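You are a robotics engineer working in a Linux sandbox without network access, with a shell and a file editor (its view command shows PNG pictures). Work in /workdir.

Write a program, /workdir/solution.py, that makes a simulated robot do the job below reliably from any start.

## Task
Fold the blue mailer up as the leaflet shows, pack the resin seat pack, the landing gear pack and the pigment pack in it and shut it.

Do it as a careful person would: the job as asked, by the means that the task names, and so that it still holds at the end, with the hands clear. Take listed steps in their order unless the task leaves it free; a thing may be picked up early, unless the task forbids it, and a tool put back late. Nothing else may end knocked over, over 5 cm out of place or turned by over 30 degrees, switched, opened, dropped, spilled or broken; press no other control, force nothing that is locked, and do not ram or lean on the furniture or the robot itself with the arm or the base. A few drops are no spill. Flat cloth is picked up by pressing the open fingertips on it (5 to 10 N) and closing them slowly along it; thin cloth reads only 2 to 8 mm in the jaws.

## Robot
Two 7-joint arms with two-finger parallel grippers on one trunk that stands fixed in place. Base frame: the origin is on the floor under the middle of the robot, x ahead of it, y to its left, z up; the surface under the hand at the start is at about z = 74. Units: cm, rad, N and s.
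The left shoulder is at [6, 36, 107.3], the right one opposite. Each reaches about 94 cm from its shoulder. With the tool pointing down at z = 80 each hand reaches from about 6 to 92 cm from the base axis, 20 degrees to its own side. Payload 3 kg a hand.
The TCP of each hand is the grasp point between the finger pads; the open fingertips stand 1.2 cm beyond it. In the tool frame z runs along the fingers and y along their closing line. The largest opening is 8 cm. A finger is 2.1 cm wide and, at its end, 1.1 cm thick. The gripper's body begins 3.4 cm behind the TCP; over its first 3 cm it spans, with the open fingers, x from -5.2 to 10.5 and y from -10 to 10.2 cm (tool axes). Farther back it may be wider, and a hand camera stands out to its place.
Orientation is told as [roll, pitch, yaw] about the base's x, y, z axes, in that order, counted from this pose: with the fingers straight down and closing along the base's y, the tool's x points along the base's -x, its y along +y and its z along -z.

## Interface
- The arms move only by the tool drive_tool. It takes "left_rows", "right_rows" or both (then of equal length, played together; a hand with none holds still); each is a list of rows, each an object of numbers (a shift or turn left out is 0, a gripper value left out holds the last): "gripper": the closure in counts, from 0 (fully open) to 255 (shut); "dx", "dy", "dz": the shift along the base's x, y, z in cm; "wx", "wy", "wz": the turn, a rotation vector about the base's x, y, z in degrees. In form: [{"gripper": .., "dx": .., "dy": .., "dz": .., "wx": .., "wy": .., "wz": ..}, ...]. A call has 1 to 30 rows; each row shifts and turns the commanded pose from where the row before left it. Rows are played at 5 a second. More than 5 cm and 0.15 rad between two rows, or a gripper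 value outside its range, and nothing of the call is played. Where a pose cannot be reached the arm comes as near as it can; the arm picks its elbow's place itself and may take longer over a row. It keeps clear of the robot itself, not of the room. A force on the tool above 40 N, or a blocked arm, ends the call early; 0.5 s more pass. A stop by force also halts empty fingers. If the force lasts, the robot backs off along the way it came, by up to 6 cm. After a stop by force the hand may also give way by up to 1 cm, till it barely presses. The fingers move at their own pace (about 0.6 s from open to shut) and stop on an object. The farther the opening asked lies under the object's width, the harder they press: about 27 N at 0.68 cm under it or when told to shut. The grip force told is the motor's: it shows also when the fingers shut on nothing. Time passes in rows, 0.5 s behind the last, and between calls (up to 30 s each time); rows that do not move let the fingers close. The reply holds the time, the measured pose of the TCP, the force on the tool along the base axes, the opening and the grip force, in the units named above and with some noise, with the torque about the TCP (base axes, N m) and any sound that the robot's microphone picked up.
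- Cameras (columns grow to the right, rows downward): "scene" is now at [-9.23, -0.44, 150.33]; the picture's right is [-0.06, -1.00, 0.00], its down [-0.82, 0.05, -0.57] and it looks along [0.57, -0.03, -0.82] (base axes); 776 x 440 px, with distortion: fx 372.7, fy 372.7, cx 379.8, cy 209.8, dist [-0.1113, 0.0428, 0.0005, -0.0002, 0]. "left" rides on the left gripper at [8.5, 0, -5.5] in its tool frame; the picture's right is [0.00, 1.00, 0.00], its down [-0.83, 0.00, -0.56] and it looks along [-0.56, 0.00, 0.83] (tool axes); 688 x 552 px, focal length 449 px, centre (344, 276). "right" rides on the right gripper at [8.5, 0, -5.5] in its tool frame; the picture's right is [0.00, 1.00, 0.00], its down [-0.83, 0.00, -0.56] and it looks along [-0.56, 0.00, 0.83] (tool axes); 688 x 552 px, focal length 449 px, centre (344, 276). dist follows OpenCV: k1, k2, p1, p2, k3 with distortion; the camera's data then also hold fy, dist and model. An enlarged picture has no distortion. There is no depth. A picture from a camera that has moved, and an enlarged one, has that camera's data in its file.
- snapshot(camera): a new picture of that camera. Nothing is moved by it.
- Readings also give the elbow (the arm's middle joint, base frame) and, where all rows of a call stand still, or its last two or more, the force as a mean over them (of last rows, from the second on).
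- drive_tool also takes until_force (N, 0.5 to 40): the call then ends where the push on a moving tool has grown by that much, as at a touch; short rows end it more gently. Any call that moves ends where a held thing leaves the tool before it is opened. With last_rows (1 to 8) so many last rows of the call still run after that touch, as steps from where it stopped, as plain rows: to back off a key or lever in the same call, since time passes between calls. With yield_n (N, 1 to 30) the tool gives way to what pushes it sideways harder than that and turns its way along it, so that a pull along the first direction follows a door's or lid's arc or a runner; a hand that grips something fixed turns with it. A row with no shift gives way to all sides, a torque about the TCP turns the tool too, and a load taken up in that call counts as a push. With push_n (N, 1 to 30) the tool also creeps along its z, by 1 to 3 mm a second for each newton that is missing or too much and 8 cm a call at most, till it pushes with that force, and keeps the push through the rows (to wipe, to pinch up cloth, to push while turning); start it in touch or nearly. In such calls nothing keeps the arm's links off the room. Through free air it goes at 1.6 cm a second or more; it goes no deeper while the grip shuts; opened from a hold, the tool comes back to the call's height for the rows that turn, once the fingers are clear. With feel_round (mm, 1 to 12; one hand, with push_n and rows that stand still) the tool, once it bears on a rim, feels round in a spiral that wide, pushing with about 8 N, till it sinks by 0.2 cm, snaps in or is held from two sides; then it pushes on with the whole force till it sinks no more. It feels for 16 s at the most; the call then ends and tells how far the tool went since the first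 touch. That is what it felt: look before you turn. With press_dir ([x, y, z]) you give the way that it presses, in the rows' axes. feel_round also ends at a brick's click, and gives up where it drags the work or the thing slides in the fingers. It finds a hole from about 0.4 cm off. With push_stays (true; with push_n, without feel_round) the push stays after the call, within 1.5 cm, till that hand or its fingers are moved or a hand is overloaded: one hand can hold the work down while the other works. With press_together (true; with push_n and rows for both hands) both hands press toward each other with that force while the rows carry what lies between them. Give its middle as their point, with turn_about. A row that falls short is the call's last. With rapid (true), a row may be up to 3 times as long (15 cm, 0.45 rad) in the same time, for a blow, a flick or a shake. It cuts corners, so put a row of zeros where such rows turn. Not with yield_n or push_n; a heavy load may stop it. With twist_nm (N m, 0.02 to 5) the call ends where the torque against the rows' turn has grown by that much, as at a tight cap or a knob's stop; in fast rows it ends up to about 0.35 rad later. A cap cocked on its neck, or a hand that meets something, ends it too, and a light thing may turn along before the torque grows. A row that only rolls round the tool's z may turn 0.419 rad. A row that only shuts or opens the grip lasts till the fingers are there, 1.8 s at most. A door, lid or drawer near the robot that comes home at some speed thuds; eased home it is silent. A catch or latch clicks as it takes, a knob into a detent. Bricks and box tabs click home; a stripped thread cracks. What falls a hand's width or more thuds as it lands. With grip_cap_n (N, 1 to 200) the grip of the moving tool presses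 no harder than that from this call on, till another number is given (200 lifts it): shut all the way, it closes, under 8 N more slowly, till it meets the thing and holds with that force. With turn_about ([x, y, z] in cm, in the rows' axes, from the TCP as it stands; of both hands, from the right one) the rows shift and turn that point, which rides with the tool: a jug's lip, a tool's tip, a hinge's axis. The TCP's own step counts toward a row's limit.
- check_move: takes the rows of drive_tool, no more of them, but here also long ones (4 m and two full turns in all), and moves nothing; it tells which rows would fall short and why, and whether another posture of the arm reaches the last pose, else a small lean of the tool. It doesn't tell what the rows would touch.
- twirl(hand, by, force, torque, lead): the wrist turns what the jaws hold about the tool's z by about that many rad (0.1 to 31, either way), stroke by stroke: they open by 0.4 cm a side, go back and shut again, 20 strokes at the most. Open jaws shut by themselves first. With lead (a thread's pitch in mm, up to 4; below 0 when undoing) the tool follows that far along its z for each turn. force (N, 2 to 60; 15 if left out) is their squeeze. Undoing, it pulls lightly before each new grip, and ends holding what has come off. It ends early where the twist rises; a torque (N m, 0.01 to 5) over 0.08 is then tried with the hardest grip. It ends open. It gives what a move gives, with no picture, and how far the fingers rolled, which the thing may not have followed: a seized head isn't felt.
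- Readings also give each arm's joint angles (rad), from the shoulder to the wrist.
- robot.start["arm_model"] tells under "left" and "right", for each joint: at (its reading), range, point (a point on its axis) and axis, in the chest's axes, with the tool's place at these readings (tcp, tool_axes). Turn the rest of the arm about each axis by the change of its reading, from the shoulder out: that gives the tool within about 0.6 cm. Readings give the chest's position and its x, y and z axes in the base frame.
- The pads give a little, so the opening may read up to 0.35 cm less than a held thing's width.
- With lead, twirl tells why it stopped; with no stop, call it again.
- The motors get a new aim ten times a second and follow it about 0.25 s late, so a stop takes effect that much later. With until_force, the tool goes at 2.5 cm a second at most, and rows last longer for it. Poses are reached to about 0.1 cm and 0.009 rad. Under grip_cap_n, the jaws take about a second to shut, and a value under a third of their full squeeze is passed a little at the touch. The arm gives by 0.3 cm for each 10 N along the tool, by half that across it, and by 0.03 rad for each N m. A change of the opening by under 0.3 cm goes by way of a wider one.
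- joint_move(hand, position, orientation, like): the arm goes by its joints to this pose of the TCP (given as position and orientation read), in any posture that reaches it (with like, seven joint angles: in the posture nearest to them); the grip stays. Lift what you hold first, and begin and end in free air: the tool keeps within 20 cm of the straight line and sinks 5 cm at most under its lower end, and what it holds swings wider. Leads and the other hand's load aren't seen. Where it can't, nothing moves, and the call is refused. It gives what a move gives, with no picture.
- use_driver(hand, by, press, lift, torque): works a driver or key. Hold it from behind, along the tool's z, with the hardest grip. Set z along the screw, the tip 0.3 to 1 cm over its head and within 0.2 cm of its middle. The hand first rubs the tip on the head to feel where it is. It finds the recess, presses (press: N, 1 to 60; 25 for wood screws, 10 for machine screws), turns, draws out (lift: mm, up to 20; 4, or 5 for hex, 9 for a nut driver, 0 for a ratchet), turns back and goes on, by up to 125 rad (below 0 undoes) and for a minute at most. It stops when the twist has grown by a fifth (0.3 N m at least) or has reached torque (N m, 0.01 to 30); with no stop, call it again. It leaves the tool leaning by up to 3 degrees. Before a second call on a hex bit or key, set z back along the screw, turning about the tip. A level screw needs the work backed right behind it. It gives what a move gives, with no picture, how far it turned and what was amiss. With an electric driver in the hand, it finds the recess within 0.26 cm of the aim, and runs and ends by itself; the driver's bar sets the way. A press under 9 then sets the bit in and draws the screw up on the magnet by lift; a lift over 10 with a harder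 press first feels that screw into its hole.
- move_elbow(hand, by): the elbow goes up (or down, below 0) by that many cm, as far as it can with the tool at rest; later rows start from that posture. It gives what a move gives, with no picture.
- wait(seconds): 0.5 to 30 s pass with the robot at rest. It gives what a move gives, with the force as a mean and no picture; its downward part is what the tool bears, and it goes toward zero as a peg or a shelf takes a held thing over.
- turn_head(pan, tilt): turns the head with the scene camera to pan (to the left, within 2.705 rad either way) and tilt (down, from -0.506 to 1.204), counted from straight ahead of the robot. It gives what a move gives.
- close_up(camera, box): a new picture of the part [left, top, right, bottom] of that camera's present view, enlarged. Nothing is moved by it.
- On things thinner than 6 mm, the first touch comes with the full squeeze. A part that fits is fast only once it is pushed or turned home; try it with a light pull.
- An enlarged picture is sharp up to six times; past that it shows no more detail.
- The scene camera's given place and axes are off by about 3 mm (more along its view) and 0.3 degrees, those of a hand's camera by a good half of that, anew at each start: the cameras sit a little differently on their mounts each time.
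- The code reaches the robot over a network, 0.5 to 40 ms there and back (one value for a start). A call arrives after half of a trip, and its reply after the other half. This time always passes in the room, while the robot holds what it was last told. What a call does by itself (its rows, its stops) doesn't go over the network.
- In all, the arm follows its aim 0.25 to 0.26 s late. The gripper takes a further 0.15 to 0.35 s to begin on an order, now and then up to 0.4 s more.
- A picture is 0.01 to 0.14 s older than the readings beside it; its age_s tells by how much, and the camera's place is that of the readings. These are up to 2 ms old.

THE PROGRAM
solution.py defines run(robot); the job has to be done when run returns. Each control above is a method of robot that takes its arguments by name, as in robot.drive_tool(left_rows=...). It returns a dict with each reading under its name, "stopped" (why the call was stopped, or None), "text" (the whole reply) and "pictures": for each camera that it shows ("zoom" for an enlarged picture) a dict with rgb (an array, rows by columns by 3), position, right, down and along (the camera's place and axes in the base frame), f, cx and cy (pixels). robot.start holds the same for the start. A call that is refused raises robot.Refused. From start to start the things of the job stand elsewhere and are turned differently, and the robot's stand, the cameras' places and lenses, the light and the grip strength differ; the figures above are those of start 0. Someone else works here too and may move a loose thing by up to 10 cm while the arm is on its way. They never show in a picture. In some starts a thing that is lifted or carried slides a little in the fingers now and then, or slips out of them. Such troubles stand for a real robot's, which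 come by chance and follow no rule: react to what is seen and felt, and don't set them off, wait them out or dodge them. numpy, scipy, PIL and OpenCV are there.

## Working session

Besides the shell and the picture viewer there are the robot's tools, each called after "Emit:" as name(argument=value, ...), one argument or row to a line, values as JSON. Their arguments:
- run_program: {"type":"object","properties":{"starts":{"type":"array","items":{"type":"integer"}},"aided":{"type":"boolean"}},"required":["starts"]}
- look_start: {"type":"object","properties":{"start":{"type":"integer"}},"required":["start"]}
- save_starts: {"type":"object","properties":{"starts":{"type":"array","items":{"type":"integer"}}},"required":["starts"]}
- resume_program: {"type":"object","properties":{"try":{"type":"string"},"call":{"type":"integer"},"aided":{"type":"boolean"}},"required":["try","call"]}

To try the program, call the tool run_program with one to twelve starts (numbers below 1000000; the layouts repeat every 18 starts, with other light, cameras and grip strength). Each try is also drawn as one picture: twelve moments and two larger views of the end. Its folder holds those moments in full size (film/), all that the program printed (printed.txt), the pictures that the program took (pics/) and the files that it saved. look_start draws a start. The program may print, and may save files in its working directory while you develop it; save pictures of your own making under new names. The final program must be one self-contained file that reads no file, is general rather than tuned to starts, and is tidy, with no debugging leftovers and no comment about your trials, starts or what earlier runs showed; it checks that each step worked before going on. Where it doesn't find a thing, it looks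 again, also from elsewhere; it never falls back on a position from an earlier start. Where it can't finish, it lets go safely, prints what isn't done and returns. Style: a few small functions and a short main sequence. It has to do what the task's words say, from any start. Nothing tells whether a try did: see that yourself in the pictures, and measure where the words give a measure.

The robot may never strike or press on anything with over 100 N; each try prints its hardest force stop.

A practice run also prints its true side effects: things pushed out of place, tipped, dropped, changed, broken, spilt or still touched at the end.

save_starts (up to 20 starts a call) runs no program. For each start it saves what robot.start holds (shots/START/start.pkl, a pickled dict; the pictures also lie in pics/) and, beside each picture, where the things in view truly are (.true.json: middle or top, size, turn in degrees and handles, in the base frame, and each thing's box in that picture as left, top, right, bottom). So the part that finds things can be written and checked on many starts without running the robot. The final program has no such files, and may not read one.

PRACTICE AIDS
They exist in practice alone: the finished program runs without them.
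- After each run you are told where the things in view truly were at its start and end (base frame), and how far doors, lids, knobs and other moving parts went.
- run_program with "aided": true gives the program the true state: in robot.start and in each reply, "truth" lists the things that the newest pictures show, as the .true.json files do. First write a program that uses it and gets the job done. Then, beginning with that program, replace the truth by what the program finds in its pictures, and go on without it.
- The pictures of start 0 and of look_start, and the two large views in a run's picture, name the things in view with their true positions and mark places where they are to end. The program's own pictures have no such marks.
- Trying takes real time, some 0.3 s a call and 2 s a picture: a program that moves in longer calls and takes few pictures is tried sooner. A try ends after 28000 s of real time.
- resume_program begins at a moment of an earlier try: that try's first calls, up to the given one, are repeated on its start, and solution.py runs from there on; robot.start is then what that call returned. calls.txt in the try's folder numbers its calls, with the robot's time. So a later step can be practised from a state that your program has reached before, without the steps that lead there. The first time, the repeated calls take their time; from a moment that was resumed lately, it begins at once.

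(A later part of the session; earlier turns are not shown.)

```bash
cd /workdir; cat dev/core.py
```

```text
import re
from collections import namedtuple
from contextlib import suppress

import cv2
import numpy as np
from scipy.ndimage import distance_transform_edt, map_coordinates
from scipy.optimize import least_squares, minimize
from scipy.spatial.transform import Rotation

TABLE = 74.0
CLEAR_OF_TRUNK = 36.3       # the least x of the mailer at which a hand fits before it
SIDE = {"left": 1, "right": -1}
OTHER = {"left": "right", "right": "left"}
DOWN = np.diag([-1.0, 1.0, -1.0])
PARK = {"left": (50, 54, TABLE + 30, 0, 0, 0), "right": (46, -30, TABLE + 32, 0, 0, 0)}
POSTURE = {"left": (-2.1, 0.7, 1.9, 2.3, -0.7, 1.2, 0.2),       # elbow out, which keeps the two wrists apart
           "right": (0.1, -0.4, 0.1, 2.5, 0.0, 1.0, 0.1)}

Pack = namedtuple("Pack", "name hue spread strength length width place")
PACKS = (Pack("resin seat pack", 58, 24, 0.24, 6.6, 4.0, 4.7),
         Pack("landing gear pack", 355, 20, 0.17, 7.2, 3.6, -4.9),
         Pack("pigment pack", 145, 32, 0.14, 6.0, 4.2, -0.2))
PACK_HEIGHT, TRAY = 1.6, 0.4


class Failed(Exception):
    """A step did not work."""


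def check(condition, trouble):
    if not condition:
        raise Failed(trouble)


# ---------------------------------------------------------------- poses
# A pose is [x, y, z, lean toward x, lean toward y, yaw], in cm and degrees.

def vec(*values):
    return np.array(values, float)


def turn_z(degrees):
    return Rotation.from_euler("z", degrees, degrees=True).as_matrix()


def axes(pose):
    lean = Rotation.from_rotvec([-pose[4], pose[3], 0], degrees=True).as_matrix()
    return lean @ turn_z(pose[5]) @ DOWN


def pose_of(point, lean=(0, 0), yaw=0, tip=(0, 0, 1.2)):
    """The pose that puts the tool's point `tip` at `point`."""
    pose = vec(*point, *lean, yaw)
    pose[:3] -= axes(pose) @ tip
    return pose


def pose_from(position, turn):
    up = turn.apply([0, 0, 1])
    lean = up[:2] / np.sinc(np.arccos(min(up[2], 1)) / np.pi)
    spin = Rotation.from_rotvec([lean[1], -lean[0], 0]) * turn
    return vec(*position, *np.degrees(lean), spin.as_rotvec(degrees=True)[2])


def closure(opening):
    return float(np.clip(255 * (1 - opening / 8), 0, 255))


class Frame:
    """A level frame on the table; with side -1 it is mirrored left to right."""

    def __init__(self, x, y, yaw, side=1):
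        self.place, self.origin, self.yaw, self.side = vec(x, y, yaw), vec(x, y, TABLE), yaw, side
        self.axes = turn_z(yaw) @ np.diag([1, side, 1])

    def mirrored(self, hand):
        return Frame(*self.place, SIDE[hand])

    def near(self, other, shift, turn):
        return np.all(np.abs(self.place - other.place) < (*shift, turn))

    def points(self, local):
        return self.origin + np.asarray(local) @ self.axes.T

    def local(self, point):
        return (point - self.origin) @ self.axes

    def pose(self, point, lean=(0, 0), yaw=0, tip=(0, 0, 1.2)):
        return pose_of(self.points(point), self.axes[:2, :2] @ lean,
                       self.yaw + self.side * yaw, vec(*tip) * [1, self.side, 1])

    def turned(self, pose, degrees, pivot):
        """The pose turned by a rotation vector about a point, both in this frame."""
        turn = self.axes @ Rotation.from_rotvec(degrees, degrees=True).as_matrix() @ self.axes.T
        pivot = self.points(pivot)
        return pose_from(pivot + turn @ (pose[:3] - pivot), Rotation.from_matrix(turn @ axes(pose) @ DOWN))

    def pitched(self, pose, degrees, x, z):
        """The pose turned about the frame's cross line through (x, z), its top toward +x."""
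        return self.turned(pose, (0, degrees, 0), (x, 0, z))


def raised(pose, height):
    return pose + [0, 0, height, 0, 0, 0]


def backed(pose, distance):
    return pose - [*axes(pose)[:, 2] * distance, 0, 0, 0]


# ---------------------------------------------------------------- arms

class Arms:
    """Drives the hands through absolute poses and keeps the latest readings."""

    def __init__(self, robot):
        self.robot, self.reading, self.clicks = robot, robot.start, 0
        self.aim = {hand: self.pose(hand) for hand in SIDE}

    def call(self, name, **arguments):
        reply = getattr(self.robot, name)(**arguments)
        if "left_position" in reply:
            self.reading = reply
        self.clicks += "click" in str(reply.get("heard"))
        return reply

    def pose(self, hand):
        return pose_from(self.reading[hand + "_position"],
                         Rotation.from_euler("xyz", self.reading[hand + "_orientation"]))

    def force(self, hand):
        return vec(*self.reading[hand + "_force"])

    def width(self, hand):
        return self.reading[hand + "_width"]

    def move(self, paths, step=4.0, opening=None, still=0, touch=False, **options):
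        """Play a list of poses (or one pose) for each hand; tells whether the move was stopped."""
        paths = {hand: np.vstack([self.aim[hand], path]) for hand, path in paths.items()}
        legs = np.abs([np.diff(path, axis=0) for path in paths.values()])
        turns = np.linalg.norm(legs[..., 3:5], axis=2) + legs[..., 5]
        sizes = np.maximum(np.linalg.norm(legs[..., :3], axis=2) / step, turns / min(8.4, 5 * step)).max(axis=0)
        times = np.concatenate([[0]] + [leg + np.arange(1, count + 1) / count for leg, count
                                        in enumerate(np.maximum(1, np.ceil(sizes - 1e-6)))])
        if sizes[-1] * step > 1.5 < step:
            times = np.insert(times, -1, times[-1] - vec(0.4, 0.1) * (times[-1] - times[-2]))
        times = np.append(times, [times[-1]] * still)
        dense = {hand: np.column_stack([np.interp(times, np.arange(len(path)), column) for column in path.T])
                 for hand, path in paths.items()}
        widths = [None] * len(times)
        if opening is not None:
            widths = np.interp(times, np.linspace(0, times[-1], np.size(opening)), np.ravel(opening))
        for first in range(0, len(times) - 1, 30):
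            parts = {hand: poses[first:first + 31] for hand, poses in dense.items()}
            rows = {hand + "_rows": self.rows(poses, widths[first:]) for hand, poses in parts.items()}
            stopped = self.call("drive_tool", **rows, **options)["stopped"]
            self.aim.update({hand: poses[-1] for hand, poses in parts.items()})
            if stopped:
                log(stopped[:90], self.force('left'), self.force('right'))
                resting = {hand: self.aim[hand] for hand in SIDE if hand not in paths}
                self.aim = {hand: self.pose(hand) for hand in SIDE}
                slipped = re.search(r"row (\d+).*left the tool", stopped)
                check(touch or slipped, "a move was stopped: " + stopped)
                if resting:
                    self.move(resting, step=0.3)
                if not slipped:
                    return True
                done = first + int(slipped[1])
                return self.move({hand: poses[done:] for hand, poses in dense.items()}, step,
                                 None if opening is None else widths[done - 1:], touch=touch, **options)
        for hand in paths:
            miss = self.pose(hand) - self.aim[hand]
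            if np.linalg.norm(miss[:3]) > 1.6 or np.linalg.norm(miss[3:]) > 7:
                self.aim[hand] = self.pose(hand)
                log(miss, self.reading['text']); raise Failed("the %s hand fell short of its pose" % hand)
        return False

    @staticmethod
    def rows(poses, openings):
        rows = []
        for before, after, opening in zip(poses, poses[1:], openings[1:]):
            turn = Rotation.from_matrix(axes(after) @ axes(before).T).as_rotvec(degrees=True)
            rows.append(dict(zip(("dx", "dy", "dz", "wx", "wy", "wz"), map(float, [*(after - before)[:3], *turn]))))
            if opening is not None:
                rows[-1]["gripper"] = closure(opening)
        return rows

    def go(self, hand, *poses, **options):
        return self.move({hand: np.array(poses)}, **options)

    def grip(self, hand, opening, **options):
        self.go(hand, self.aim[hand], opening=opening, **options)

    def rise(self, hand, height):
        if self.aim[hand][2] < TABLE + height:
            self.go(hand, raised(self.aim[hand], TABLE + height - self.aim[hand][2]))

    def fly(self, hand, *poses, height=14, opening=None):
        """Go to the first pose by way of free air above it, then on through the others."""
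        over = (raised(pose, max(0, TABLE + height - pose[2])) for pose in (self.aim[hand], poses[0]))
        self.go(hand, *over, *poses, opening=opening)

    def park(self, hand):
        """Take the hand out of the way and unwind its arm."""
        if np.allclose(self.aim[hand], PARK[hand], atol=1):
            return
        self.fly(hand, vec(*PARK[hand]) + (0, 12 * (hand == "right"), 0, 0, 0, 0), height=24 if hand == "left" else 16)
        self.call("joint_move", hand=hand, position=list(PARK[hand][:3]), orientation=[0, 0, 0], like=list(POSTURE[hand]))
        self.aim[hand] = self.pose(hand)

    def clear(self):
        for hand in SIDE:
            self.park(hand)

    def pinch(self, hand, thing, least, most, **options):
        self.grip(hand, 0, still=2, touch=True, **options)
        check(least < self.width(hand) < most, "the %s hand did not catch %s" % (hand, thing))

    def bear(self, hand, newtons):
        """From near a touch, press down with about this force and keep it."""
        self.go(hand, self.aim[hand], still=2)
        for _ in range(14):
            force = self.force(hand)[2]
            if abs(newtons - force) < 0.12 * newtons + 0.7:
                return
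            drop, step = (np.clip(0.033 * (newtons - force), -0.5, 0.5), 0.25) if force > 1.5 else (0.25, 0.09)
            self.go(hand, raised(self.aim[hand], -drop), step=step, still=2, touch=True)
        raise Failed("the %s hand found nothing to bear on" % hand)

    def wait(self, seconds):
        self.call("wait", seconds=seconds)
```

```bash
cd /workdir; cat dev/fold.py
```

```text
# ---------------------------------------------------------------- folding

def span(first, last, step=10):
    return np.linspace(first, last, 2 + int(abs(last - first) / step))


def wall_grip(box, hand, angle, y=5.7, z=3.8, lean=35):
    """The grip on the front wall, which stands at that angle; the hand leans out of the other's way."""
    pose = box.mirrored(hand).pose((-BACK, y, z), (0, lean), -90)
    return box.pitched(pose, angle - 90, -BACK, MID)


def take_front(arms, hand, grip):
    arms.fly(hand, backed(grip, 14), grip, opening=4)
    arms.pinch(hand, "the front wall", 0.15, 0.5, grip_cap_n=200)


def hold_front(arms, box, hand, *grip):
    take_front(arms, hand, wall_grip(box, hand, *grip))
    arms.bear(hand, 15)


def let_go(arms, hand, opening=4):
    arms.grip(hand, opening, touch=True)
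    arms.go(hand, backed(arms.aim[hand], 12))


def fold_front_wall(arms, box):
    def under(angle):
        reach, depth = np.interp(angle, [55, 60, 150], [5.8, 4.7, 4.4]), np.interp(angle, [0, 25, 55, 60], [2.0, 1.7, 1.2, 0])
        x, z = polar(angle, reach, MID)
        lean = np.interp(angle, [15, 55, 90, 130, 160], [-30, -35, -35, -30, -25]), np.interp(angle, [50, 130], [-11, -24])
        return box.pose((-BACK - x, np.interp(angle, [30, 95, 135], [-4.5, -6, -7.8]), MID + z), lean, 90, tip=(0, 4, 1.2 - depth))

    low = raised(under(0), -0.7)
    arms.fly("right", backed(low, 4), opening=8, height=9)
    arms.go("right", low, step=1)
    arms.fly("left", box.pose((0.5, 5, 1.0), (22, 11), 6), opening=0, height=16)
    arms.bear("left", 29)
    arms.go("left", arms.aim["left"] - [0.3, 0, 0, 0, 0, 0], still=2); show(arms, 'held')
    arms.go("right", *map(under, span(0, 148, 5)), step=1)
    press_on(arms, "right", map(under, range(152, 166, 4)), 10); show(arms, 'front over')
    arms.go("right", *map(under, span(148, 60)), step=1); show(arms, 'front back')
    arms.go("left", arms.aim["left"] + [1, 1, 1.5, 0, 0, 0], arms.aim["left"] + [3, 12, 4, 0, 0, 0])


def fold_front_ear(arms, box, hand):
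    def behind(angle):
        y, x = polar(angle, 3.3, 1.2)
        pose = box.mirrored(hand).pose((x - BACK, 9.45 + y, 2.6), (0, 22), -90, tip=(0, 3.05, 1.2))
        return box.pitched(pose, -6, -BACK, MID)

    arms.fly(hand, behind(-45), opening=5, height=8)
    arms.go(hand, *map(behind, span(-45, 150, 15)), step=1.2); show(arms, 'ear150')
    arms.go(hand, wall_grip(box, hand, 84, 6.8, 2.6, 22), step=1)
    arms.pinch(hand, "the front ear", 0.48, 1.0, grip_cap_n=200)
    arms.wait(4); show(arms, 'ear pinched')
    let_go(arms, hand, 5)


def raise_lid(arms, box, edge):
    """Rock the blank over the table's edge, slip a finger under the flap and lift."""
    def under(angle, y=6.8):
        x, z = polar(angle, 17.6)
        return box.pose((BACK + x, y, MID + z), (9, 37), 66, tip=(0.9, 0, 1.2))

    arms.fly("right", box.pose((-6.1, -3, 0.9), yaw=90), opening=6.6)
    arms.bear("right", 26)
    held = arms.aim["right"]
    arms.fly("left", under(8, 11), opening=0); show(arms, 'held')
    arms.go("right", box.pitched(raised(held, 0.65), -14, edge - box.place[0], 0), step=1); show(arms, 'rocked')
    arms.go("left", under(8), step=1.5); show(arms, 'under')
    arms.go("right", held, step=1); show(arms, 'down')
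    arms.go("left", *map(under, span(8, 90)), step=2); arms.wait(6); show(arms, 'lid up')
    arms.go("left", *map(under, span(90, 33)), under(33, 14), step=2); show(arms, 'lid rest')
    arms.rise("left", 24)
    arms.rise("right", 6)


def press_on(arms, hand, path, seconds):
    """Follow the poses till the card pushes back hard, and stay till the crease has set."""
    for pose in path:
        arms.go(hand, pose, step=0.4, still=3, touch=True); log(arms.force(hand))
        if np.linalg.norm(arms.force(hand)) > 12:
            break
    arms.wait(seconds)


def hold_side(arms, box, hand):
    arms.fly(hand, box.mirrored(hand).pose((0, 19.3, 1.6), (0, 18), -90), opening=6.4, height=10)
    arms.bear(hand, 28)


def fold_back_wall(arms, box):
    def behind(angle, reach=19.0):
        reach, depth = (20.85, 2) if angle < 80 else (reach, 0)
        x, z = polar(angle, reach, MID)
        return box.pose((BACK + x, 0, MID + z), (np.interp(angle, [60, 120], [0, 22]), 6), tip=(0.9, 0, 1.2 - depth))

    arms.fly("left", behind(35) + [2, 0, 0, 0, 0, 0], opening=0, height=22); show(arms, 'behind')
    arms.go("left", *map(behind, span(35, 132)), step=2); show(arms, 'back132')
    arms.go("left", behind(132, 4.8), step=2); show(arms, 'slid')
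    press_on(arms, "left", [behind(angle, 4.8) for angle in range(138, 164, 4)], 15); show(arms, 'pressed')
    arms.go("left", *[behind(angle, 4.8) for angle in span(135, 112)], behind(112, 19), *map(behind, span(112, 70)), step=1.5); show(arms, 'back rest')
    arms.rise("left", 24)
    arms.go("left", box.pose((9, 26, 23)))


def back_ear_pose(box, hand, angle, opening):
    """The outer finger behind the ear; the hand swings round the lid's wing as the ear turns."""
    keys = [-15, 20, 50, 80, 100, 125, 170]
    y, x = polar(angle, np.interp(angle, [-15, 100, 140], [4.2, 3.9, 3.6]), np.interp(angle, [-15, 20, 170], [2.5, 1.3, 1.0]))
    lean = np.interp(angle, [-15, 80], [-1, -12]), np.interp(angle, keys, [61, 58, 55, 51, 36, 22, 15])
    yaw = np.interp(angle, keys, [-52, -46, -40, -34, -15, -3, 0])
    give = np.interp(angle, [110, 170], [0, 1.6 if hand == "left" else 0.2])
    point = BACK - x + give, 9.45 + y, np.interp(angle, [80, 140], [3.7, 3.1])
    return box.mirrored(hand).pose(point, lean, yaw, tip=(0, opening / 2 + 0.55, 1.2))


def fold_back_ear(arms, box, hand):
    angles = span(-15, 170, 15)
    openings = np.interp(angles, [110, 170], [8, 1])
    path = [back_ear_pose(box, hand, *step) for step in zip(angles, openings)]
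    aside = path[0] + [0.5, 6 * SIDE[hand], 2.5, 0, 0, 0]
    arms.fly(hand, raised(aside, 4), opening=8)
    arms.go(hand, aside, path[0], step=1.2); show(arms, 'be start')
    arms.go(hand, *path[1:], step=1.2, opening=openings); show(arms, 'be170')
    arms.wait(8)
    arms.go(hand, *path[-2:5:-1], step=1.5, opening=openings[:5:-1])
    arms.go(hand, path[6] + [-1, 7 * SIDE[hand], 3, 0, 0, 0]); show(arms, 'be out')


def stand_lid(arms, box, hand):
    """Push the lid from behind till the back wall stands upright."""
    def behind(angle, y=6.8):
        x, z = polar(angle, 18, 1.25)
        return box.mirrored(hand).pose((BACK + x, y, MID + z), (0, 40), 70)

    arms.fly(hand, behind(52, 16), opening=0, height=22)
    arms.go(hand, *map(behind, span(52, 96)), step=2.5); show(arms, 'lid pushed')
    arms.go(hand, behind(80), behind(80, 16), step=2); show(arms, 'lid stands')


def raise_side(arms, box, hand):
    side, holder = box.mirrored(hand), OTHER[hand]

    def under(angle):
        reach, depth = (12.0, 1.6) if angle < 46 else (10.4, 0)
        y, z = polar(angle, reach, MID)
        return side.pose((-2.8, END + y, MID + z), (0, 44), 90, tip=(0.9, 0, 1.2 - depth))

    held = arms.aim[holder]
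    eased = raised(held, 0.5)
    arms.fly(hand, under(14) + [0, 4.5 * SIDE[hand], 0, 0, 0, 0], height=6, opening=0)
    arms.go(holder, eased, side.turned(eased, (8, 0, 0), (0, -22 if hand == "left" else -12, 0)), step=1.5); show(arms, 'lifted')
    arms.go(hand, under(14), step=1.5)
    arms.go(holder, eased, held, step=0.8); show(arms, 'down')
    arms.go(hand, *map(under, span(14, 87)), step=1.2); show(arms, 'side87')
    arms.go(hand, straddle(side, 10.3, 10.2, 0, 20, 1.1), step=1.5); show(arms, 'turned')


def straddle(side, y, z, opening, lean, back=0):
    return side.pose((-0.9, y, z), (0, lean), tip=(0, -opening / 2 - back, 1.2))


def roll_side(arms, box, hand):
    side = box.mirrored(hand)
    over = [straddle(side, 9.7 + y, 6.15 + z, 4.4, 18, 1.1) for y, z in (polar(angle, 4.1) for angle in (110, 135, 160))]
    down = [straddle(side, y, z, 4.4, lean) for y, z, lean in ((6.5, 6.2, 15), (6.5, 4.5, 6), (6.5, 3, 0), (6.6, 1.8, 0))]
    arms.go(hand, straddle(side, 10.3, 10.2, 4.4, 20, 1.1), step=0.5, opening=(0, 4.4), touch=True)
    arms.go(hand, *over, *down, step=0.7); show(arms, 'rolled')
    arms.go(hand, side.pose((-0.9, 9.45, 1.6)), step=0.2, opening=(4.4, 2.2), touch=True, grip_cap_n=200)
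    clicks = arms.clicks
    for opening, newtons in ((2.2, 8), (0.7, 22), (0.92, 30), (1.6, 5), (0.45, 12), (0.92, 30)) * 2:
        if arms.clicks == clicks:       # the palm bears on the wall while the fingers sweep the tab over its slot
            arms.grip(hand, opening, still=3, touch=True)
            arms.bear(hand, newtons); show(arms, 'borne')
    let_go(arms, hand, 3); show(arms, 'shut')
    check(arms.clicks > clicks, "the %s wall's tab did not click into its slot" % hand)
```

```bash
cd /workdir; cat dev/main.py; cat dev/lid.py
```

```text
# ---------------------------------------------------------------- moving things

def slide(arms, box, goal, right):
    """Shift the flat blank with a fingertip behind its left wall and one behind (1) or before (-1) its right wall."""
    def tips(frame, gap, height):       # leaning, so that they glide on an edge
        return {hand: frame.mirrored(hand).pose((sign * (6.35 + gap), 14.5, height), (0, -6), tip=(0, -1.1, 1.2))
                for hand, sign in (("left", 1), ("right", right))}

    def play(*places, **options):
        arms.move({hand: [tips(*place)[hand] for place in places] for hand in SIDE}, **options)

    play((box, 0.3, 16), (box, 0.3, 0.7), opening=0)
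    play((box, 0.3, -0.05), step=0.09, still=3, touch=True); show(arms, 'tips down')
    if max(arms.force(hand)[2] for hand in SIDE) < 8:
        shares = np.linspace(0, 1, 2 + int(abs(goal.yaw - box.yaw) / 6))[1:]
        play(*((Frame(*box.place + share * (goal.place - box.place)), 0.3 * (right < 0), -0.05) for share in shares),
             step=0.7, touch=True); show(arms, 'slid')
    arms.move({hand: [raised(arms.aim[hand], 1), raised(arms.aim[hand], 16)] for hand in SIDE})


def carry(arms, eyes, place, faces, lid=84, hand="left", wall=90):
    """Draw the mailer over the table by its front wall, which stands at the angle `wall`, till it is in place."""
    goal = Frame(max(place[0], eyes.edge + 8), *place[1:])
    for _ in range(3):
        box = eyes.find(faces, lid)
        if box.near(goal, (1, 1.5), 3):
            return box
        here, there = (wall_grip(frame, hand, wall) for frame in (box, goal))
        take_front(arms, hand, here)
        arms.go(hand, raised(here, 0.4), raised(there, 0.4), there, step=1.2)
        let_go(arms, hand); show(arms, 'carried')
        eyes.box = goal
    raise Failed("the mailer does not come to its place")


def pick(arms, eyes, pack):
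    """Come down on the pack, looking at it anew from each height, and take it across its width."""
    place, height = eyes.find_pack(pack), 9
    for _ in range(8):
        arms.fly("right", place.pose((-1.1, 0, height)), opening=pack.width + 2, height=height + 1.2)
        place, before = eyes.through("right").pack(pack) or eyes.find_pack(pack), place; log('pack', height, place.place, before.place, vs_pack(pack, place))
        steady = np.linalg.norm(place.origin - before.origin) < 1.5
        if steady and height < 9:
            break
        height = 3.5 if steady else 9
    else:
        raise Failed("the %s is not seen steadily" % pack.name)
    arms.go("right", place.pose((-1.1, 0, 2.7)), place.pose((-1.1, 0, 0.85)), step=0.5, until_force=10)
    arms.pinch("right", "the " + pack.name, pack.width - 0.6, pack.width + 0.4, grip_cap_n=25); show(arms, 'picked')


def stow(arms, box, pack):
    """Lay the held pack into its place, leaning the hand away from the nearer side wall."""
    def at(height):
        return box.pose((-0.7, pack.place, height), (0, -2.5 * pack.place))

    arms.fly("right", box.pose((-1.5, -24, 9.5)), at(9.5), height=9.5); show(arms, 'over box')
    check(arms.width("right") > pack.width - 1, "the %s slipped out" % pack.name)
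    arms.go("right", at(2.1), step=0.8, until_force=10); show(arms, 'in box')
    arms.grip("right", pack.width + 0.6, still=2, touch=True)
    arms.go("right", at(9.5), step=1.5); show(arms, 'stowed')


# ---------------------------------------------------------------- the job's steps

def bring_to_edge(arms, eyes):
    goal = Frame(max(eyes.edge + 6, CLEAR_OF_TRUNK), 21, 0)
    for _ in range(8):
        box = eyes.find([FRONT, LEFT, RIGHT], 0)
        if box.near(goal, (0.35, 2.5), 2):
            return
        lined_up = box.place[0] > goal.place[0] and box.near(goal, (8, 2), 8)
        eyes.box = Frame(goal.place[0], box.place[1], 0) if lined_up else Frame(*goal.place + (3.5, 0, 0))
        slide(arms, box, eyes.box, 1 if lined_up else -1)
    raise Failed("the blank does not come to the table's edge")


def start_lid(arms, eyes):
    bring_to_edge(arms, eyes)
    raise_lid(arms, eyes.box, eyes.edge)
    eyes.find([FRONT, LEFT, RIGHT], 46)
    check(eyes.lid_angle() > 32, "the lid stayed down")


def stand_front(arms, eyes):
    fold_front_wall(arms, eyes.find([FRONT, LEFT, RIGHT], 46))
    eyes.find([LEFT, RIGHT, STANDING], 46)
    check(not eyes.sees_card((-8.2, -5, 2.2), (-8.2, 5, 2.2)), "the front wall stayed down")


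def stand_back(arms, eyes):
    box = carry(arms, eyes, (53.5, 34, 12), [LEFT, RIGHT, STANDING], 46, "right", 84)
    hold_side(arms, box, "right")
    fold_back_wall(arms, box)
    fold_back_ear(arms, box, "left")
    eyes.find([LEFT, RIGHT, STANDING], 68)
    check(eyes.lid_angle() > 52, "the back wall sank back")
    check(not eyes.sees_card((5.9, 12, 2.7)), "the left back ear stands out")


def form_left(arms, eyes):
    box = eyes.find([LEFT, RIGHT, STANDING], 68)
    check(eyes.sees_card((0, 19, 0.3)), "the left side is half rolled and cannot be taken up again")
    hold_front(arms, box, "right", 86)
    fold_front_ear(arms, box, "left")
    arms.go("left", box.pose((0, 26, 20)))
    stand_lid(arms, box, "left")
    raise_side(arms, box, "left")
    arms.go("right", box.pitched(arms.aim["right"], 4, -BACK, MID), step=1)
    roll_side(arms, box, "left")
    let_go(arms, "right")


def form_right(arms, eyes):
    box = carry(arms, eyes, (48, 31, 4), [*SHELL, RIGHT])
    check(eyes.sees_card((0, -19, 0.3)), "the right side is half rolled and cannot be taken up again")
    hold_front(arms, box, "left", 90)
    fold_back_ear(arms, box, "right")
    arms.fly("right", vec(*PARK["right"]))
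    eyes.look()
    check(not eyes.sees_card((5.5, -12, 2.7)), "the right back ear stands out")
    fold_front_ear(arms, box, "right")
    raise_side(arms, box, "right")
    roll_side(arms, box, "right")
    let_go(arms, "left"); show(arms, 'formed')


def put_in(arms, eyes, pack):
    box = carry(arms, eyes, (49, 19, 14), SHELL)
    place = eyes.view.pack(pack)
    if place and not inside(box, place) or not eyes.sees_packed(pack):
        pick(arms, eyes, pack)
        stow(arms, box, pack)
        check(eyes.sees_packed(pack), "the %s is not in the mailer" % pack.name)


def turn_flap(arms, eyes):
    box = eyes.find(SHELL, 84)
    hold_front(arms, box, "right", 90, 5.7, 4.4, 41)
    fold_flap(arms, box)
    let_go(arms, "right")
    eyes.find(SHELL, 84)
    check(not eyes.sees_card((7.4, -5, 18.7), (7.4, 0, 18.7), (7.4, 5, 18.7)), "the flap stayed straight")


def turn_left_wing(arms, eyes):
    box = carry(arms, eyes, (48, 30, -7), SHELL)
    hold_front(arms, box, "right", 90, 5.7, 4.4, 41)
    fold_wing(arms, box, "left")
    let_go(arms, "right")


def turn_right_wing(arms, eyes):
    box = eyes.find(SHELL, 84)
    hold_wall(arms, box)
    fold_wing(arms, box, "right")
    arms.go("right", box.pose((0, -26, 22), (0, -30), -30))
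    let_go(arms, "left", 3)


def shut(arms, eyes):
    box = eyes.find(SHELL, 84)
    tuck_lid(arms, box)
    press_lid(arms, box)
    eyes.find(SHELL)
    check(eyes.sees_shut(), "the lid did not stay shut")
    arms.clear()


def recover(arms):
    """Set down a pack that is held, let go, and back out along the fingers."""
    if arms.width("right") > 3 and arms.reading["right_gripper_force"] > 5:
        arms.go("right", raised(arms.aim["right"], TABLE + 2 - arms.aim["right"][2]), touch=True, until_force=4)
    for hand in SIDE:
        arms.grip(hand, arms.width(hand) + 1.5, touch=True, grip_cap_n=200)
    for hand in SIDE:
        if arms.aim[hand][2] < TABLE + 22:
            arms.go(hand, backed(arms.aim[hand], 9), step=1.5, touch=True)


def attempt(arms, eyes, step, *things):
    for _ in range(4):
        try:
            step(arms, eyes, *things)
            return True
        except (Failed, arms.robot.Refused) as trouble:
            print("Trouble:", trouble); log('TROUBLE', trouble); show(arms, 'trouble'); halt()
            with suppress(Failed, arms.robot.Refused):
                recover(arms)
    return False


def run(robot):
    arms = Arms(robot)
    eyes = Eyes(arms)
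    steps = [("find the mailer", lambda arms, eyes: eyes.begin()),
             ("raise the lid", start_lid),
             ("fold the front wall", stand_front),
             ("fold the back wall", stand_back),
             ("form the left side", form_left),
             ("form the right side", form_right),
             *(("pack the " + pack.name, put_in, pack) for pack in PACKS),
             ("fold the flap", turn_flap),
             ("fold the left wing", turn_left_wing),
             ("fold the right wing", turn_right_wing),
             ("shut the lid", shut)]; steps = pick_steps(arms, eyes, steps)
    for done, (name, *step) in enumerate(steps):
        log('STEP', name, state(arms, eyes))
        if not attempt(arms, eyes, *step):
            print("Not done:", ", ".join(name for name, *_ in steps[done:]))
            with suppress(Failed, robot.Refused):
                arms.clear()
            return
    print("The mailer is folded, packed and shut.")


# ---------------------------------------------------------------- the lid

LID_HINGE = WALL + MID
TILT = 7        # of the open lid, back from upright


def fold_flap(arms, box):
    """Start the flap's crease between the fingers, then buckle it under the palm, leaving it springy."""
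    def palm(ahead, up, lean=0):
        pose = box.pose((BACK - ahead, 4, LID_HINGE + LID + up), yaw=-90, tip=(0, 0, -3.74))
        return box.pitched(box.pitched(pose, -lean, BACK, LID_HINGE + LID), TILT, BACK, MID)

    arms.fly("left", palm(0, FLAP + 6), palm(0, FLAP + 0.3), opening=5, height=28); show(arms, 'over flap')
    arms.pinch("left", "the flap", 0.12, 0.5, grip_cap_n=200)
    arms.go("left", *(palm(0, FLAP, lean) for lean in span(0, 32)), step=1); show(arms, 'flap bent')
    arms.grip("left", 8, touch=True); show(arms, 'opened')
    arms.go("left", palm(2.4, 4.0), palm(2.4, 0.7), palm(2.4, 0.7, 28), step=0.8); show(arms, 'palm leant')
    arms.wait(4)
    arms.go("left", palm(2.4, 0.7), palm(2.4, 10), step=2); show(arms, 'flap free')


def fold_wing(arms, box, hand):
    """Push the wing round with shut fingers, then pinch it against the lid."""
    def at(ahead, out, opening):
        pose = box.mirrored(hand).pose((BACK - ahead, WING + out, 10.8), (0, 72), 90, tip=(0, opening / 2, 1.2))
        return box.pitched(pose, TILT, BACK, MID)

    arms.fly(hand, at(-3.2, 6, 0), at(-3.2, 3.2, 0), opening=0, height=26); show(arms, 'behind wing')
    arms.go(hand, at(0.5, 3.4, 0), at(2.4, 2.2, 0), at(2.7, 0.3, 0), step=1); show(arms, 'wing 90')
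    arms.go(hand, at(2.7, 0.3, 4.2), step=0.4, opening=(0, 4.2), touch=True)
    arms.go(hand, at(2.3, -2.6, 4.2), step=1); show(arms, 'wing 135')
    arms.go(hand, at(0.8, -3.1, 1), step=0.15, opening=(4.2, 1), touch=True)
    arms.pinch(hand, "the lid's wing", 0.45, 1.0, grip_cap_n=200)
    arms.grip(hand, 5, touch=True)
    arms.go(hand, at(3.4, -1, 5), at(3.4, 5, 5), step=1.5); show(arms, 'wing free')


def hold_wall(arms, box):
    arms.fly("left", box.pose((-8, 14, 12), (-10, 0)), box.pose((-3.8, 9.45, 7.5), (-10, 0)),
             box.pose((-3.2, 9.45, 4), (-10, 0)), opening=3, height=12)
    arms.pinch("left", "the side wall", 0.6, 1.3, grip_cap_n=200)
    arms.bear("left", 12)


def tuck_lid(arms, box):
    """Take the corner of lid and flap between the fingertips, and steer the flap in behind the front wall."""
    def corner(angle, opening=4.4):
        keys = [-7, 15, 40, 58, 66, 76, 82, 90]
        x, z = polar(90 + angle, LID - np.interp(angle, keys, [3.4, 3.6, 4.1, 4.6, 4.6, 4.2, 3.6, 3.6]), MID)
        point = BACK + np.interp(angle, [-7, 5], [0.7, 0]) + x, 0, LID_HINGE + z
        lean = np.interp(angle, keys, [31, 12, -3, -9, -14, -5, 4, 6])
        return box.pose(point, (lean, 0), -90, tip=(0, opening / 2, 1.2))

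    arms.fly("left", raised(backed(corner(-TILT), 4), 2.2), opening=4.4, height=24); show(arms, 'over corner')
    arms.go("left", *map(corner, span(-TILT, 87, 4)), step=0.5, grip_cap_n=8); show(arms, 'lid 87')
    arms.bear("left", 10); show(arms, 'lid pressed')
    arms.go("left", raised(arms.aim["left"], 4), step=0.5); show(arms, 'lifted')


def press_lid(arms, box):
    arms.fly("left", box.pose((-2.5, 0, 7.2), yaw=-90), opening=0, height=11)
    arms.bear("left", 10); show(arms, 'lid down')
    arms.wait(10)
    arms.go("left", raised(arms.aim["left"], 3), step=0.5); show(arms, 'lifted')
```

```bash
cd /workdir; cat dev/see.py; cat dev/dbg.py; cat dev/b.sh; cat /tmp/l.sh
```

```text
# ---------------------------------------------------------------- the mailer's shape
# Its frame lies under the middle of the base: x runs toward the lid, y to the left.

BACK, END, MID = 5.15, 9.8, 0.15        # the creases round the base, and half the card's thickness
WALL, LID, FLAP, WING = 5.8, 9.9, 5.15, 8.7


def polar(degrees, along, across=0.0):
    """The point that lies `along` a panel turned by so many degrees, and `across` behind it."""
    c, s = np.cos(np.radians(degrees)), np.sin(np.radians(degrees))
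    return along * c + across * s, along * s - across * c


def flat_face(half):
    return vec(*[(x, y, 2 * MID) for x, y in half], *[(x, -y, 2 * MID) for x, y in half[::-1]])


def block(length, width, height):
    square = vec((-1, -1), (1, -1), (1, 1), (-1, 1)) * (length / 2, width / 2)
    low, high = (np.column_stack([square, [z] * 4]) for z in (0, height))
    return [low, high] + [vec(low[k - 1], low[k], high[k], high[k - 1]) for k in range(4)]


def wall_face(angle, rest):
    """The back wall with its ears and with what lies beyond, raised by the angle."""
    face = flat_face([(5.15, 9.45), (5.4, 13.7), (5.8, 14.1), (9.1, 14.1), (10.6, 11.6), (10.75, 9.5), *rest])
    x, z = polar(angle, face[:, 0] - BACK, -MID)
    return np.column_stack([BACK + x, face[:, 1], MID + z])


def lid_face(angle):
    return wall_face(angle, [(11.25, 9.2), (11.65, 10.2), (13.1, 11.9), (15.3, 13.55), (18.4, 13.55), (20.1, 8.75),
                             (20.85, 8.75), (20.85, 8.3), (24, 8.3), (25.3, 7.7), (26, 6.2)])


def inside(box, place):
    return np.all(np.abs(box.local(place.origin)) < (3.6, 7.4, 1))


FRONT, STANDING = (wall_face(angle, [(10.95, 9.5)]) * (-1, 1, 1) for angle in (0, 85))
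LEFT = flat_face([(0, 5.3), (15.65, 5.3), (15.8, 4.85), (16.35, 4.85), (21.8, 4.55), (21.8, 0.9), (22.1, 0.8)])[:, [1, 0, 2]]
RIGHT = LEFT * (1, -1, 1)
SHELL = [face + (0, 0, 0.5) for face in block(10.6, 19.9, 5.6)]     # its foot is lost in shadow
BLANK = [FRONT, LEFT, RIGHT, lid_face(0)]


# ---------------------------------------------------------------- seeing

class View:
    """A picture with its camera; `error` is the shift and the turn of the camera on its mount."""

    def __init__(self, picture, error=(0,) * 6):
        self.place, self.error = vec(*picture["position"]), vec(*error)
        self.axes = vec(picture["right"], picture["down"], picture["along"])
        self.focal, self.centre = picture["f"], vec(picture["cx"], picture["cy"]) - 0.5
        rgb = cv2.GaussianBlur(picture["rgb"].astype(np.float32), (0, 0), 0.8)
        self.rgb = rgb / np.median(rgb[rgb[..., 0] >= np.percentile(rgb[..., 0], 70)], axis=0)
        red, _, blue = cv2.split(self.rgb)
        self.blue = blue - red > 0.2 * (blue + red) + 0.02
        self.rim = np.where(self.blue, 0.5 - distance_transform_edt(self.blue), distance_transform_edt(~self.blue) - 0.5)

    def local(self, points):
        turn = Rotation.from_rotvec(self.error[3:], degrees=True).as_matrix()
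        return (points - self.place) @ self.axes.T @ turn + self.error[:3]

    def project(self, points):
        local = self.local(points)
        return self.centre + self.focal * local[..., :2] / np.maximum(local[..., 2:], 1)

    def sample(self, image, points, outside=0.0):
        pixels = np.moveaxis(self.project(points), -1, 0)[::-1]
        return map_coordinates(image.astype(np.float32), pixels, order=1, cval=outside)

    def gaps(self, points):
        """How far outside the blue the points appear, in cm."""
        return self.sample(self.rim, points, 99) * self.local(points)[..., 2] / self.focal

    def on_plane(self, pixel, height):
        ray = vec(*(pixel - self.centre) / self.focal, 1) @ self.axes
        return self.place + ray * (TABLE + height - self.place[2]) / ray[2]

    def cover(self, box, faces):
        mask = np.zeros(self.blue.shape, np.uint8)
        for face in faces:
            cv2.fillPoly(mask, [np.rint(self.project(box.points(face))).astype(np.int32)], 1)
        return mask

    def outline(self, box, faces, behind=()):
        """Points on those edges of the faces that should show against the table."""
        points = np.vstack([np.linspace(a, b, 1 + int(np.linalg.norm(b - a) / 0.4), endpoint=False)
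                            for face in faces for a, b in zip(face, np.roll(face, 1, axis=0))])
        inner = cv2.erode(self.cover(box, [*faces, *behind]), np.ones((3, 3), np.uint8))
        return points[self.sample(inner, box.points(points), 1) < 0.9]

    def agreement(self, box, faces, behind=()):
        gaps = self.gaps(box.points(self.outline(box, faces, behind)))
        return np.sum(np.abs(gaps) < 0.3) / max(len(gaps), 30)

    def fit(self, box, faces, behind=()):
        for scale in (0.6, 0.15):
            points = self.outline(box, faces, behind)
            if len(points) > 30:
                box = Frame(*least_squares(lambda place: self.gaps(Frame(*place).points(points)), box.place,
                                           loss="cauchy", f_scale=scale, x_scale=(1, 1, 4)).x)
        return box

    def search(self, box, faces, shift, turn):
        """The place near the given one where the outline of the faces runs best along the rim of the blue."""
        points = self.outline(box, faces)[::3]
        shifts = np.mgrid[-shift:shift + 0.1, -shift:shift + 0.1, :1].reshape(3, -1, 1).transpose(1, 2, 0)
        yaws = box.yaw + np.arange(-turn, turn + 1, 4)
        costs = [np.minimum(np.abs(self.gaps(Frame(*box.place[:2], yaw).points(points) + shifts)), 1.2).sum(axis=1)
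                 for yaw in yaws]
        best_yaw, best_shift = np.unravel_index(np.argmin(costs), np.shape(costs))
        return Frame(*(box.origin + shifts[best_shift, 0])[:2], yaws[best_yaw])

    def pack(self, pack):
        """The frame under a pack, from the hull of its colour, or None."""
        hue, strength, value = cv2.split(cv2.cvtColor(self.rgb, cv2.COLOR_RGB2HSV))
        mask = (np.abs((hue - pack.hue + 180) % 360 - 180) < pack.spread) & (strength * np.minimum(1, 1.6 * value) > pack.strength)
        mask = cv2.morphologyEx(mask.astype(np.uint8), cv2.MORPH_CLOSE, np.ones((5, 5), np.uint8))
        corners = np.vstack(block(pack.length, pack.width, PACK_HEIGHT)[:2]) + (0, 0, TRAY)

        def misfit(place, hull):
            shape = cv2.convexHull(self.project(Frame(*place).points(corners)).astype(np.float32))
            common = cv2.intersectConvexConvex(shape, hull)[0]
            return 1 - common / (cv2.contourArea(shape) + cv2.contourArea(hull) - common)

        hulls = [cv2.convexHull(blob)[:, 0].astype(np.float32) for blob
                 in cv2.findContours(mask, cv2.RETR_EXTERNAL, cv2.CHAIN_APPROX_SIMPLE)[0] if cv2.contourArea(blob) > 40]
        guesses = [(vec(*self.on_plane(hull.mean(axis=0), 1.2)[:2], yaw), hull) for hull in hulls for yaw in range(0, 180, 15)]
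        guesses = [(place, hull) for place, hull in guesses if 28 < place[0] < 88 and -48 < place[1] < 45]
        if not guesses:
            return None
        first, hull = min(guesses, key=lambda guess: misfit(*guess))
        best = minimize(misfit, first, (hull,), "Nelder-Mead", options={"initial_simplex": first + np.eye(4, 3) * (0.5, 0.5, 6)})
        return Frame(*best.x[:2], (best.x[2] + 90) % 180 - 90) if best.fun < 0.45 else None


class Eyes:
    """Keeps track of the mailer with the head camera, which it first sets right against a hand's camera."""

    def __init__(self, arms):
        self.arms, self.error, self.box, self.view, self.edge, self.window = arms, np.zeros(6), None, None, None, None

    def begin(self):
        camera = self.arms.robot.start["pictures"]["scene"]
        centre, half = vec(camera["cx"], camera["cy"]), camera["f"] * vec(0.56, 0.32)
        self.window = [int(value) for value in (*centre - half, *centre + half)]
        self.arms.call("turn_head", pan=0.08, tilt=0.87)
        self.find(BLANK)
        self.calibrate()
        self.edge = self.table_edge()

    def look(self):
        self.view = View(self.arms.call("close_up", camera="scene", box=self.window)["pictures"]["zoom"], self.error)
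        return self.view

    def through(self, hand):
        return View(self.arms.call("snapshot", camera=hand)["pictures"][hand])

    def views(self, hand):
        """Pictures of the table: from the head, with the hands out of the way, then from a hand at several places."""
        self.arms.clear()
        yield self.look()
        for x, y in ((42, 22), (56, 22), (46, 4)):
            self.arms.fly(hand, pose_of((x, y * SIDE[hand], TABLE + 32), (5, 0)), opening=8)
            view = self.through(hand)
            self.arms.clear()
            yield view

    def find(self, faces, lid=None):
        """The mailer's frame, from the faces that lie firm; `lid` is about the angle at which its lid stands."""
        behind = [] if lid is None else [lid_face(lid)]
        for self.view in self.views("left"):
            near = self.box or Frame(54, 14, 0)
            for shift, turn in ((0, 0), (12, 32), (22, 88))[0 if self.box else 2:]:
                box = self.view.fit(self.view.search(near, faces + behind, shift, turn), faces, behind)
                share = self.view.agreement(box, faces, behind); log('find', shift, box.place, '%.2f' % share, vs_truth(box))
                if share > 0.6:
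                    self.box = box
                    return box
        raise Failed("the mailer is not seen in the shape that it should have")

    def find_pack(self, pack):
        for view in self.views("right"):
            place = view.pack(pack)
            if place:
                return place
        raise Failed("the %s is not seen" % pack.name)

    def sees_card(self, *points):
        """Whether the latest picture shows blue at all these points of the mailer's frame."""
        gaps = self.view.gaps(self.box.points(points)); log('card?', points[0], gaps)
        return np.all(gaps < 0)

    def sees_packed(self, pack):
        self.arms.fly("right", self.box.pose((-1.5, 0, 14)), height=12)
        place = self.through("right").pack(pack); log('packed?', place and self.box.local(place.origin))
        return place is not None and inside(self.box, place)

    def sees_shut(self):
        """From the side, nothing blue may stand above the walls or before the front one."""
        self.arms.fly("left", self.box.pose((0, 24, 10), (0, 35), -90), opening=8)
        view = self.through("left")
        gaps = view.gaps(self.box.points([(-4, -8.5, 6.7), (-6.6, 8, 4), (0, 9.9, 3)])); log('shut?', gaps)
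        return min(gaps[:2]) > 0 > gaps[2]

    def lid_angle(self):
        angle = max(range(0, 100, 2), key=lambda angle: self.view.agreement(self.box, [lid_face(angle)], [LEFT, RIGHT])); log('lid angle', angle)
        return angle

    def calibration_poses(self):
        return [pose_of((max(self.box.place[0] + 2, 48), self.box.place[1], TABLE + 28), yaw=yaw) for yaw in (-80, 70)]

    def calibrate(self):
        """See the blank through the left hand's camera from two sides, and solve for both cameras' errors."""
        views = []
        for pose in self.calibration_poses():
            self.arms.fly("left", pose)
            views.append(self.through("left"))
        box = self.find(BLANK)
        views.append(self.view)
        outlines = [view.outline(box, BLANK) for view in views]

        def gaps(values):
            views[0].error = views[1].error = values[3:9]
            views[2].error = values[9:]
            return np.concatenate([view.gaps(Frame(*values[:3]).points(points)) for view, points in zip(views, outlines)]
                                  + [0.25 * values[3:]])

        values = vec(*box.place, *np.zeros(12))
        for scale in (0.6, 0.12):
            values = least_squares(gaps, values, loss="cauchy", f_scale=scale).x
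        self.box, self.error = Frame(*values[:3]), values[9:]; log('cal', values[3:], vs_truth(self.box), ['%.2f' % v.agreement(self.box, BLANK) for v in views])

    def table_edge(self):
        """The x at which the table's top ends in front."""
        grid = np.mgrid[22:60:0.1, -15:35:0.5, TABLE:TABLE + 1].squeeze().transpose(1, 2, 0)
        light = np.median(np.log(self.view.sample(self.view.rgb[..., 2], grid) + 0.05), axis=1)
        rise = light[6:] - light[:-6]
        lit = light[6:] > np.median(light[-60:]) - 0.5
        edge = grid[3 + np.argmax(rise * lit), 0, 0]; log('edge', edge)
        return edge


LOG = open('log.txt', 'w')
np.set_printoptions(precision=2, suppress=True, linewidth=200)
TRUTH = {}; QUIET = [False]
NCALL = [0]
_call = Arms.call
def _counted(self, name, **k):
    NCALL[0] += 1
    r = _call(self, name, **k)
    for t in r.get('truth') or []: TRUTH[t['name']] = t
    if r.get('heard'): log('HEARD', r['heard'])
    return r
Arms.call = _counted
def log(*a): print(NCALL[0], *a, file=LOG, flush=True)
SHORT = {'front wall':'F','back wall':'B','lid':'lid','outer wall':'o','wall top':'t','inner wall':'i','front ear':'fe','back ear':'be','lid wing':'w','tuck flap':'flap'}
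def angles(names=None):
    out = []
    for k, t in TRUTH.items():
        if 'now' in t and (names is None or k in names) and abs(t['now']) > 1.5 and not -14 < t['now'] < -10:
            k = k.replace('blue mailer ', ''); s = ''
            for p in ('left ', 'right '):
                if k.startswith(p): s = p[0].upper(); k = k[len(p):]
            out.append('%s%s=%d' % (s, SHORT.get(k, k), round(t['now'])))
    return ' '.join(sorted(o for o in out if not (QUIET[0] and o[:2] in ('Lb','Lf','Li','Lo','Rb','Rf','Ri','Ro') and 84 < float(o.split('=')[1]) < 98)))
def show(arms, tag, cam='scene'):
    if not SHOW[0]: return log(tag, 'FL', arms.force('left').round(0), 'FR', arms.force('right').round(0), 'w %.2f %.2f' % (arms.width('left'), arms.width('right')), *tight(arms))
    r = arms.call('snapshot', camera=cam); m = TRUTH.get('blue mailer')
    seen = [t['name'] for t in r.get('truth') or []]
    if 'blue mailer back wall' not in seen:
        for c in ('right', 'left'):
            seen += [t['name'] for t in arms.call('snapshot', camera=c).get('truth') or []]
            if 'blue mailer back wall' in seen: break
    log(tag, '|', angles(seen), '|', *((m['centre'], m['yaw'], m['tilt']) if 'blue mailer' in seen else ()), 'FL', arms.force('left').round(0), 'FR', arms.force('right').round(0), 'w %.2f %.2f' % (arms.width('left'), arms.width('right')), *tight(arms))
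def tight(arms):
    lo, hi = np.array([-2.86, -1.73, -2.86, 0.1, -2.86, -0.58, -3.65]), np.array([2.86, 1.73, 2.86, 3.04, 2.86, 3.12, 2.08]); out = []
    for h in SIDE:
        q = np.array(arms.reading[h + '_joint angles']); lo, hi = np.array(RANGE[h]).T; m = np.minimum(q - lo, hi - q)
        if m.min() < .25: out.append('%s j%d %.2f' % (h[0].upper(), m.argmin() + 1, m.min()))
        if abs(q[5]) < .12: out.append(h[0].upper() + 'sing')
    out.append('e%d' % arms.reading['left_elbow'][1])
    if arms.reading['right_elbow'][1] < -42: out.append('Relbow %.0f' % arms.reading['right_elbow'][1])
    return out
RANGE = {'left': [[-2.86, 2.86], [-1.73, 1.73], [-2.86, 2.86], [0.1, 3.04], [-2.86, 2.86], [-0.58, 3.12], [-3.65, 2.08]], 'right': [[-2.86, 2.86], [-1.73, 1.73], [-2.86, 2.86], [0.1, 3.04], [-2.86, 2.86], [-0.58, 3.12], [-3.65, 2.08]]}
SHOW = [True]; HALT = [True]; FIRST, LAST, STATE = 0, 99, None
class Halt(BaseException): pass
def halt():
    if HALT[0]: raise Halt()
def vs_truth(box):
    m = TRUTH.get('blue mailer')
    if not m: return ''
    return 'err', vec(*box.place[:2] - m['centre'][:2], (box.yaw - m['yaw'] - 90 + 90) % 180 - 90)
def vs_pack(pack, place):
    m = TRUTH.get(pack.name)
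    return m and ('err', vec(*place.place[:2] - m['centre'][:2], (place.yaw - m['yaw'] + 90) % 180 - 90))
def state(arms, eyes):
    return repr([eyes.error.round(3).tolist(), eyes.box and eyes.box.place.round(2).tolist(), eyes.edge and round(float(eyes.edge), 2), eyes.window]) if SHOW[0] else ''
def pick_steps(arms, eyes, steps):
    if STATE:
        e, b, eyes.edge, eyes.window = STATE
        eyes.error, eyes.box = vec(*e), Frame(*b)
    return steps[FIRST:LAST]
_run = run
def run(robot):
    try: _run(robot)
    except Halt: pass
#!/bin/bash
# build with overrides: b.sh "python lines"
cd /workdir; cat dev/core.py dev/see.py dev/fold.py dev/lid.py dev/main.py dev/dbg.py > solution.py; echo "$1" >> solution.py; python3 -m py_compile solution.py
#!/bin/bash
cd /workdir; for d in $(ls -d runs/*|tail -${1:-1}); do echo "== $d"; cat $d/log.txt | sed 's/Lt=8. //;s/Rt=8. //;s/, 74\.[12]\]/]/;s/\. /,/g;s/  */ /g;s/\.\]/]/g;s/-0\([],]\)/0\1/g;s/, /,/g;s/\[ /[/g;s/array//;s/\(STEP [a-z ]*\)\[.*/\1/;s/[LR][bf]e=\(89\|90\) //g;s/[LR]o=90 //g;s/F[LR] \[-\?[01],-\?[01],-\?[01]\] //g' | cut -c1-170; done
```

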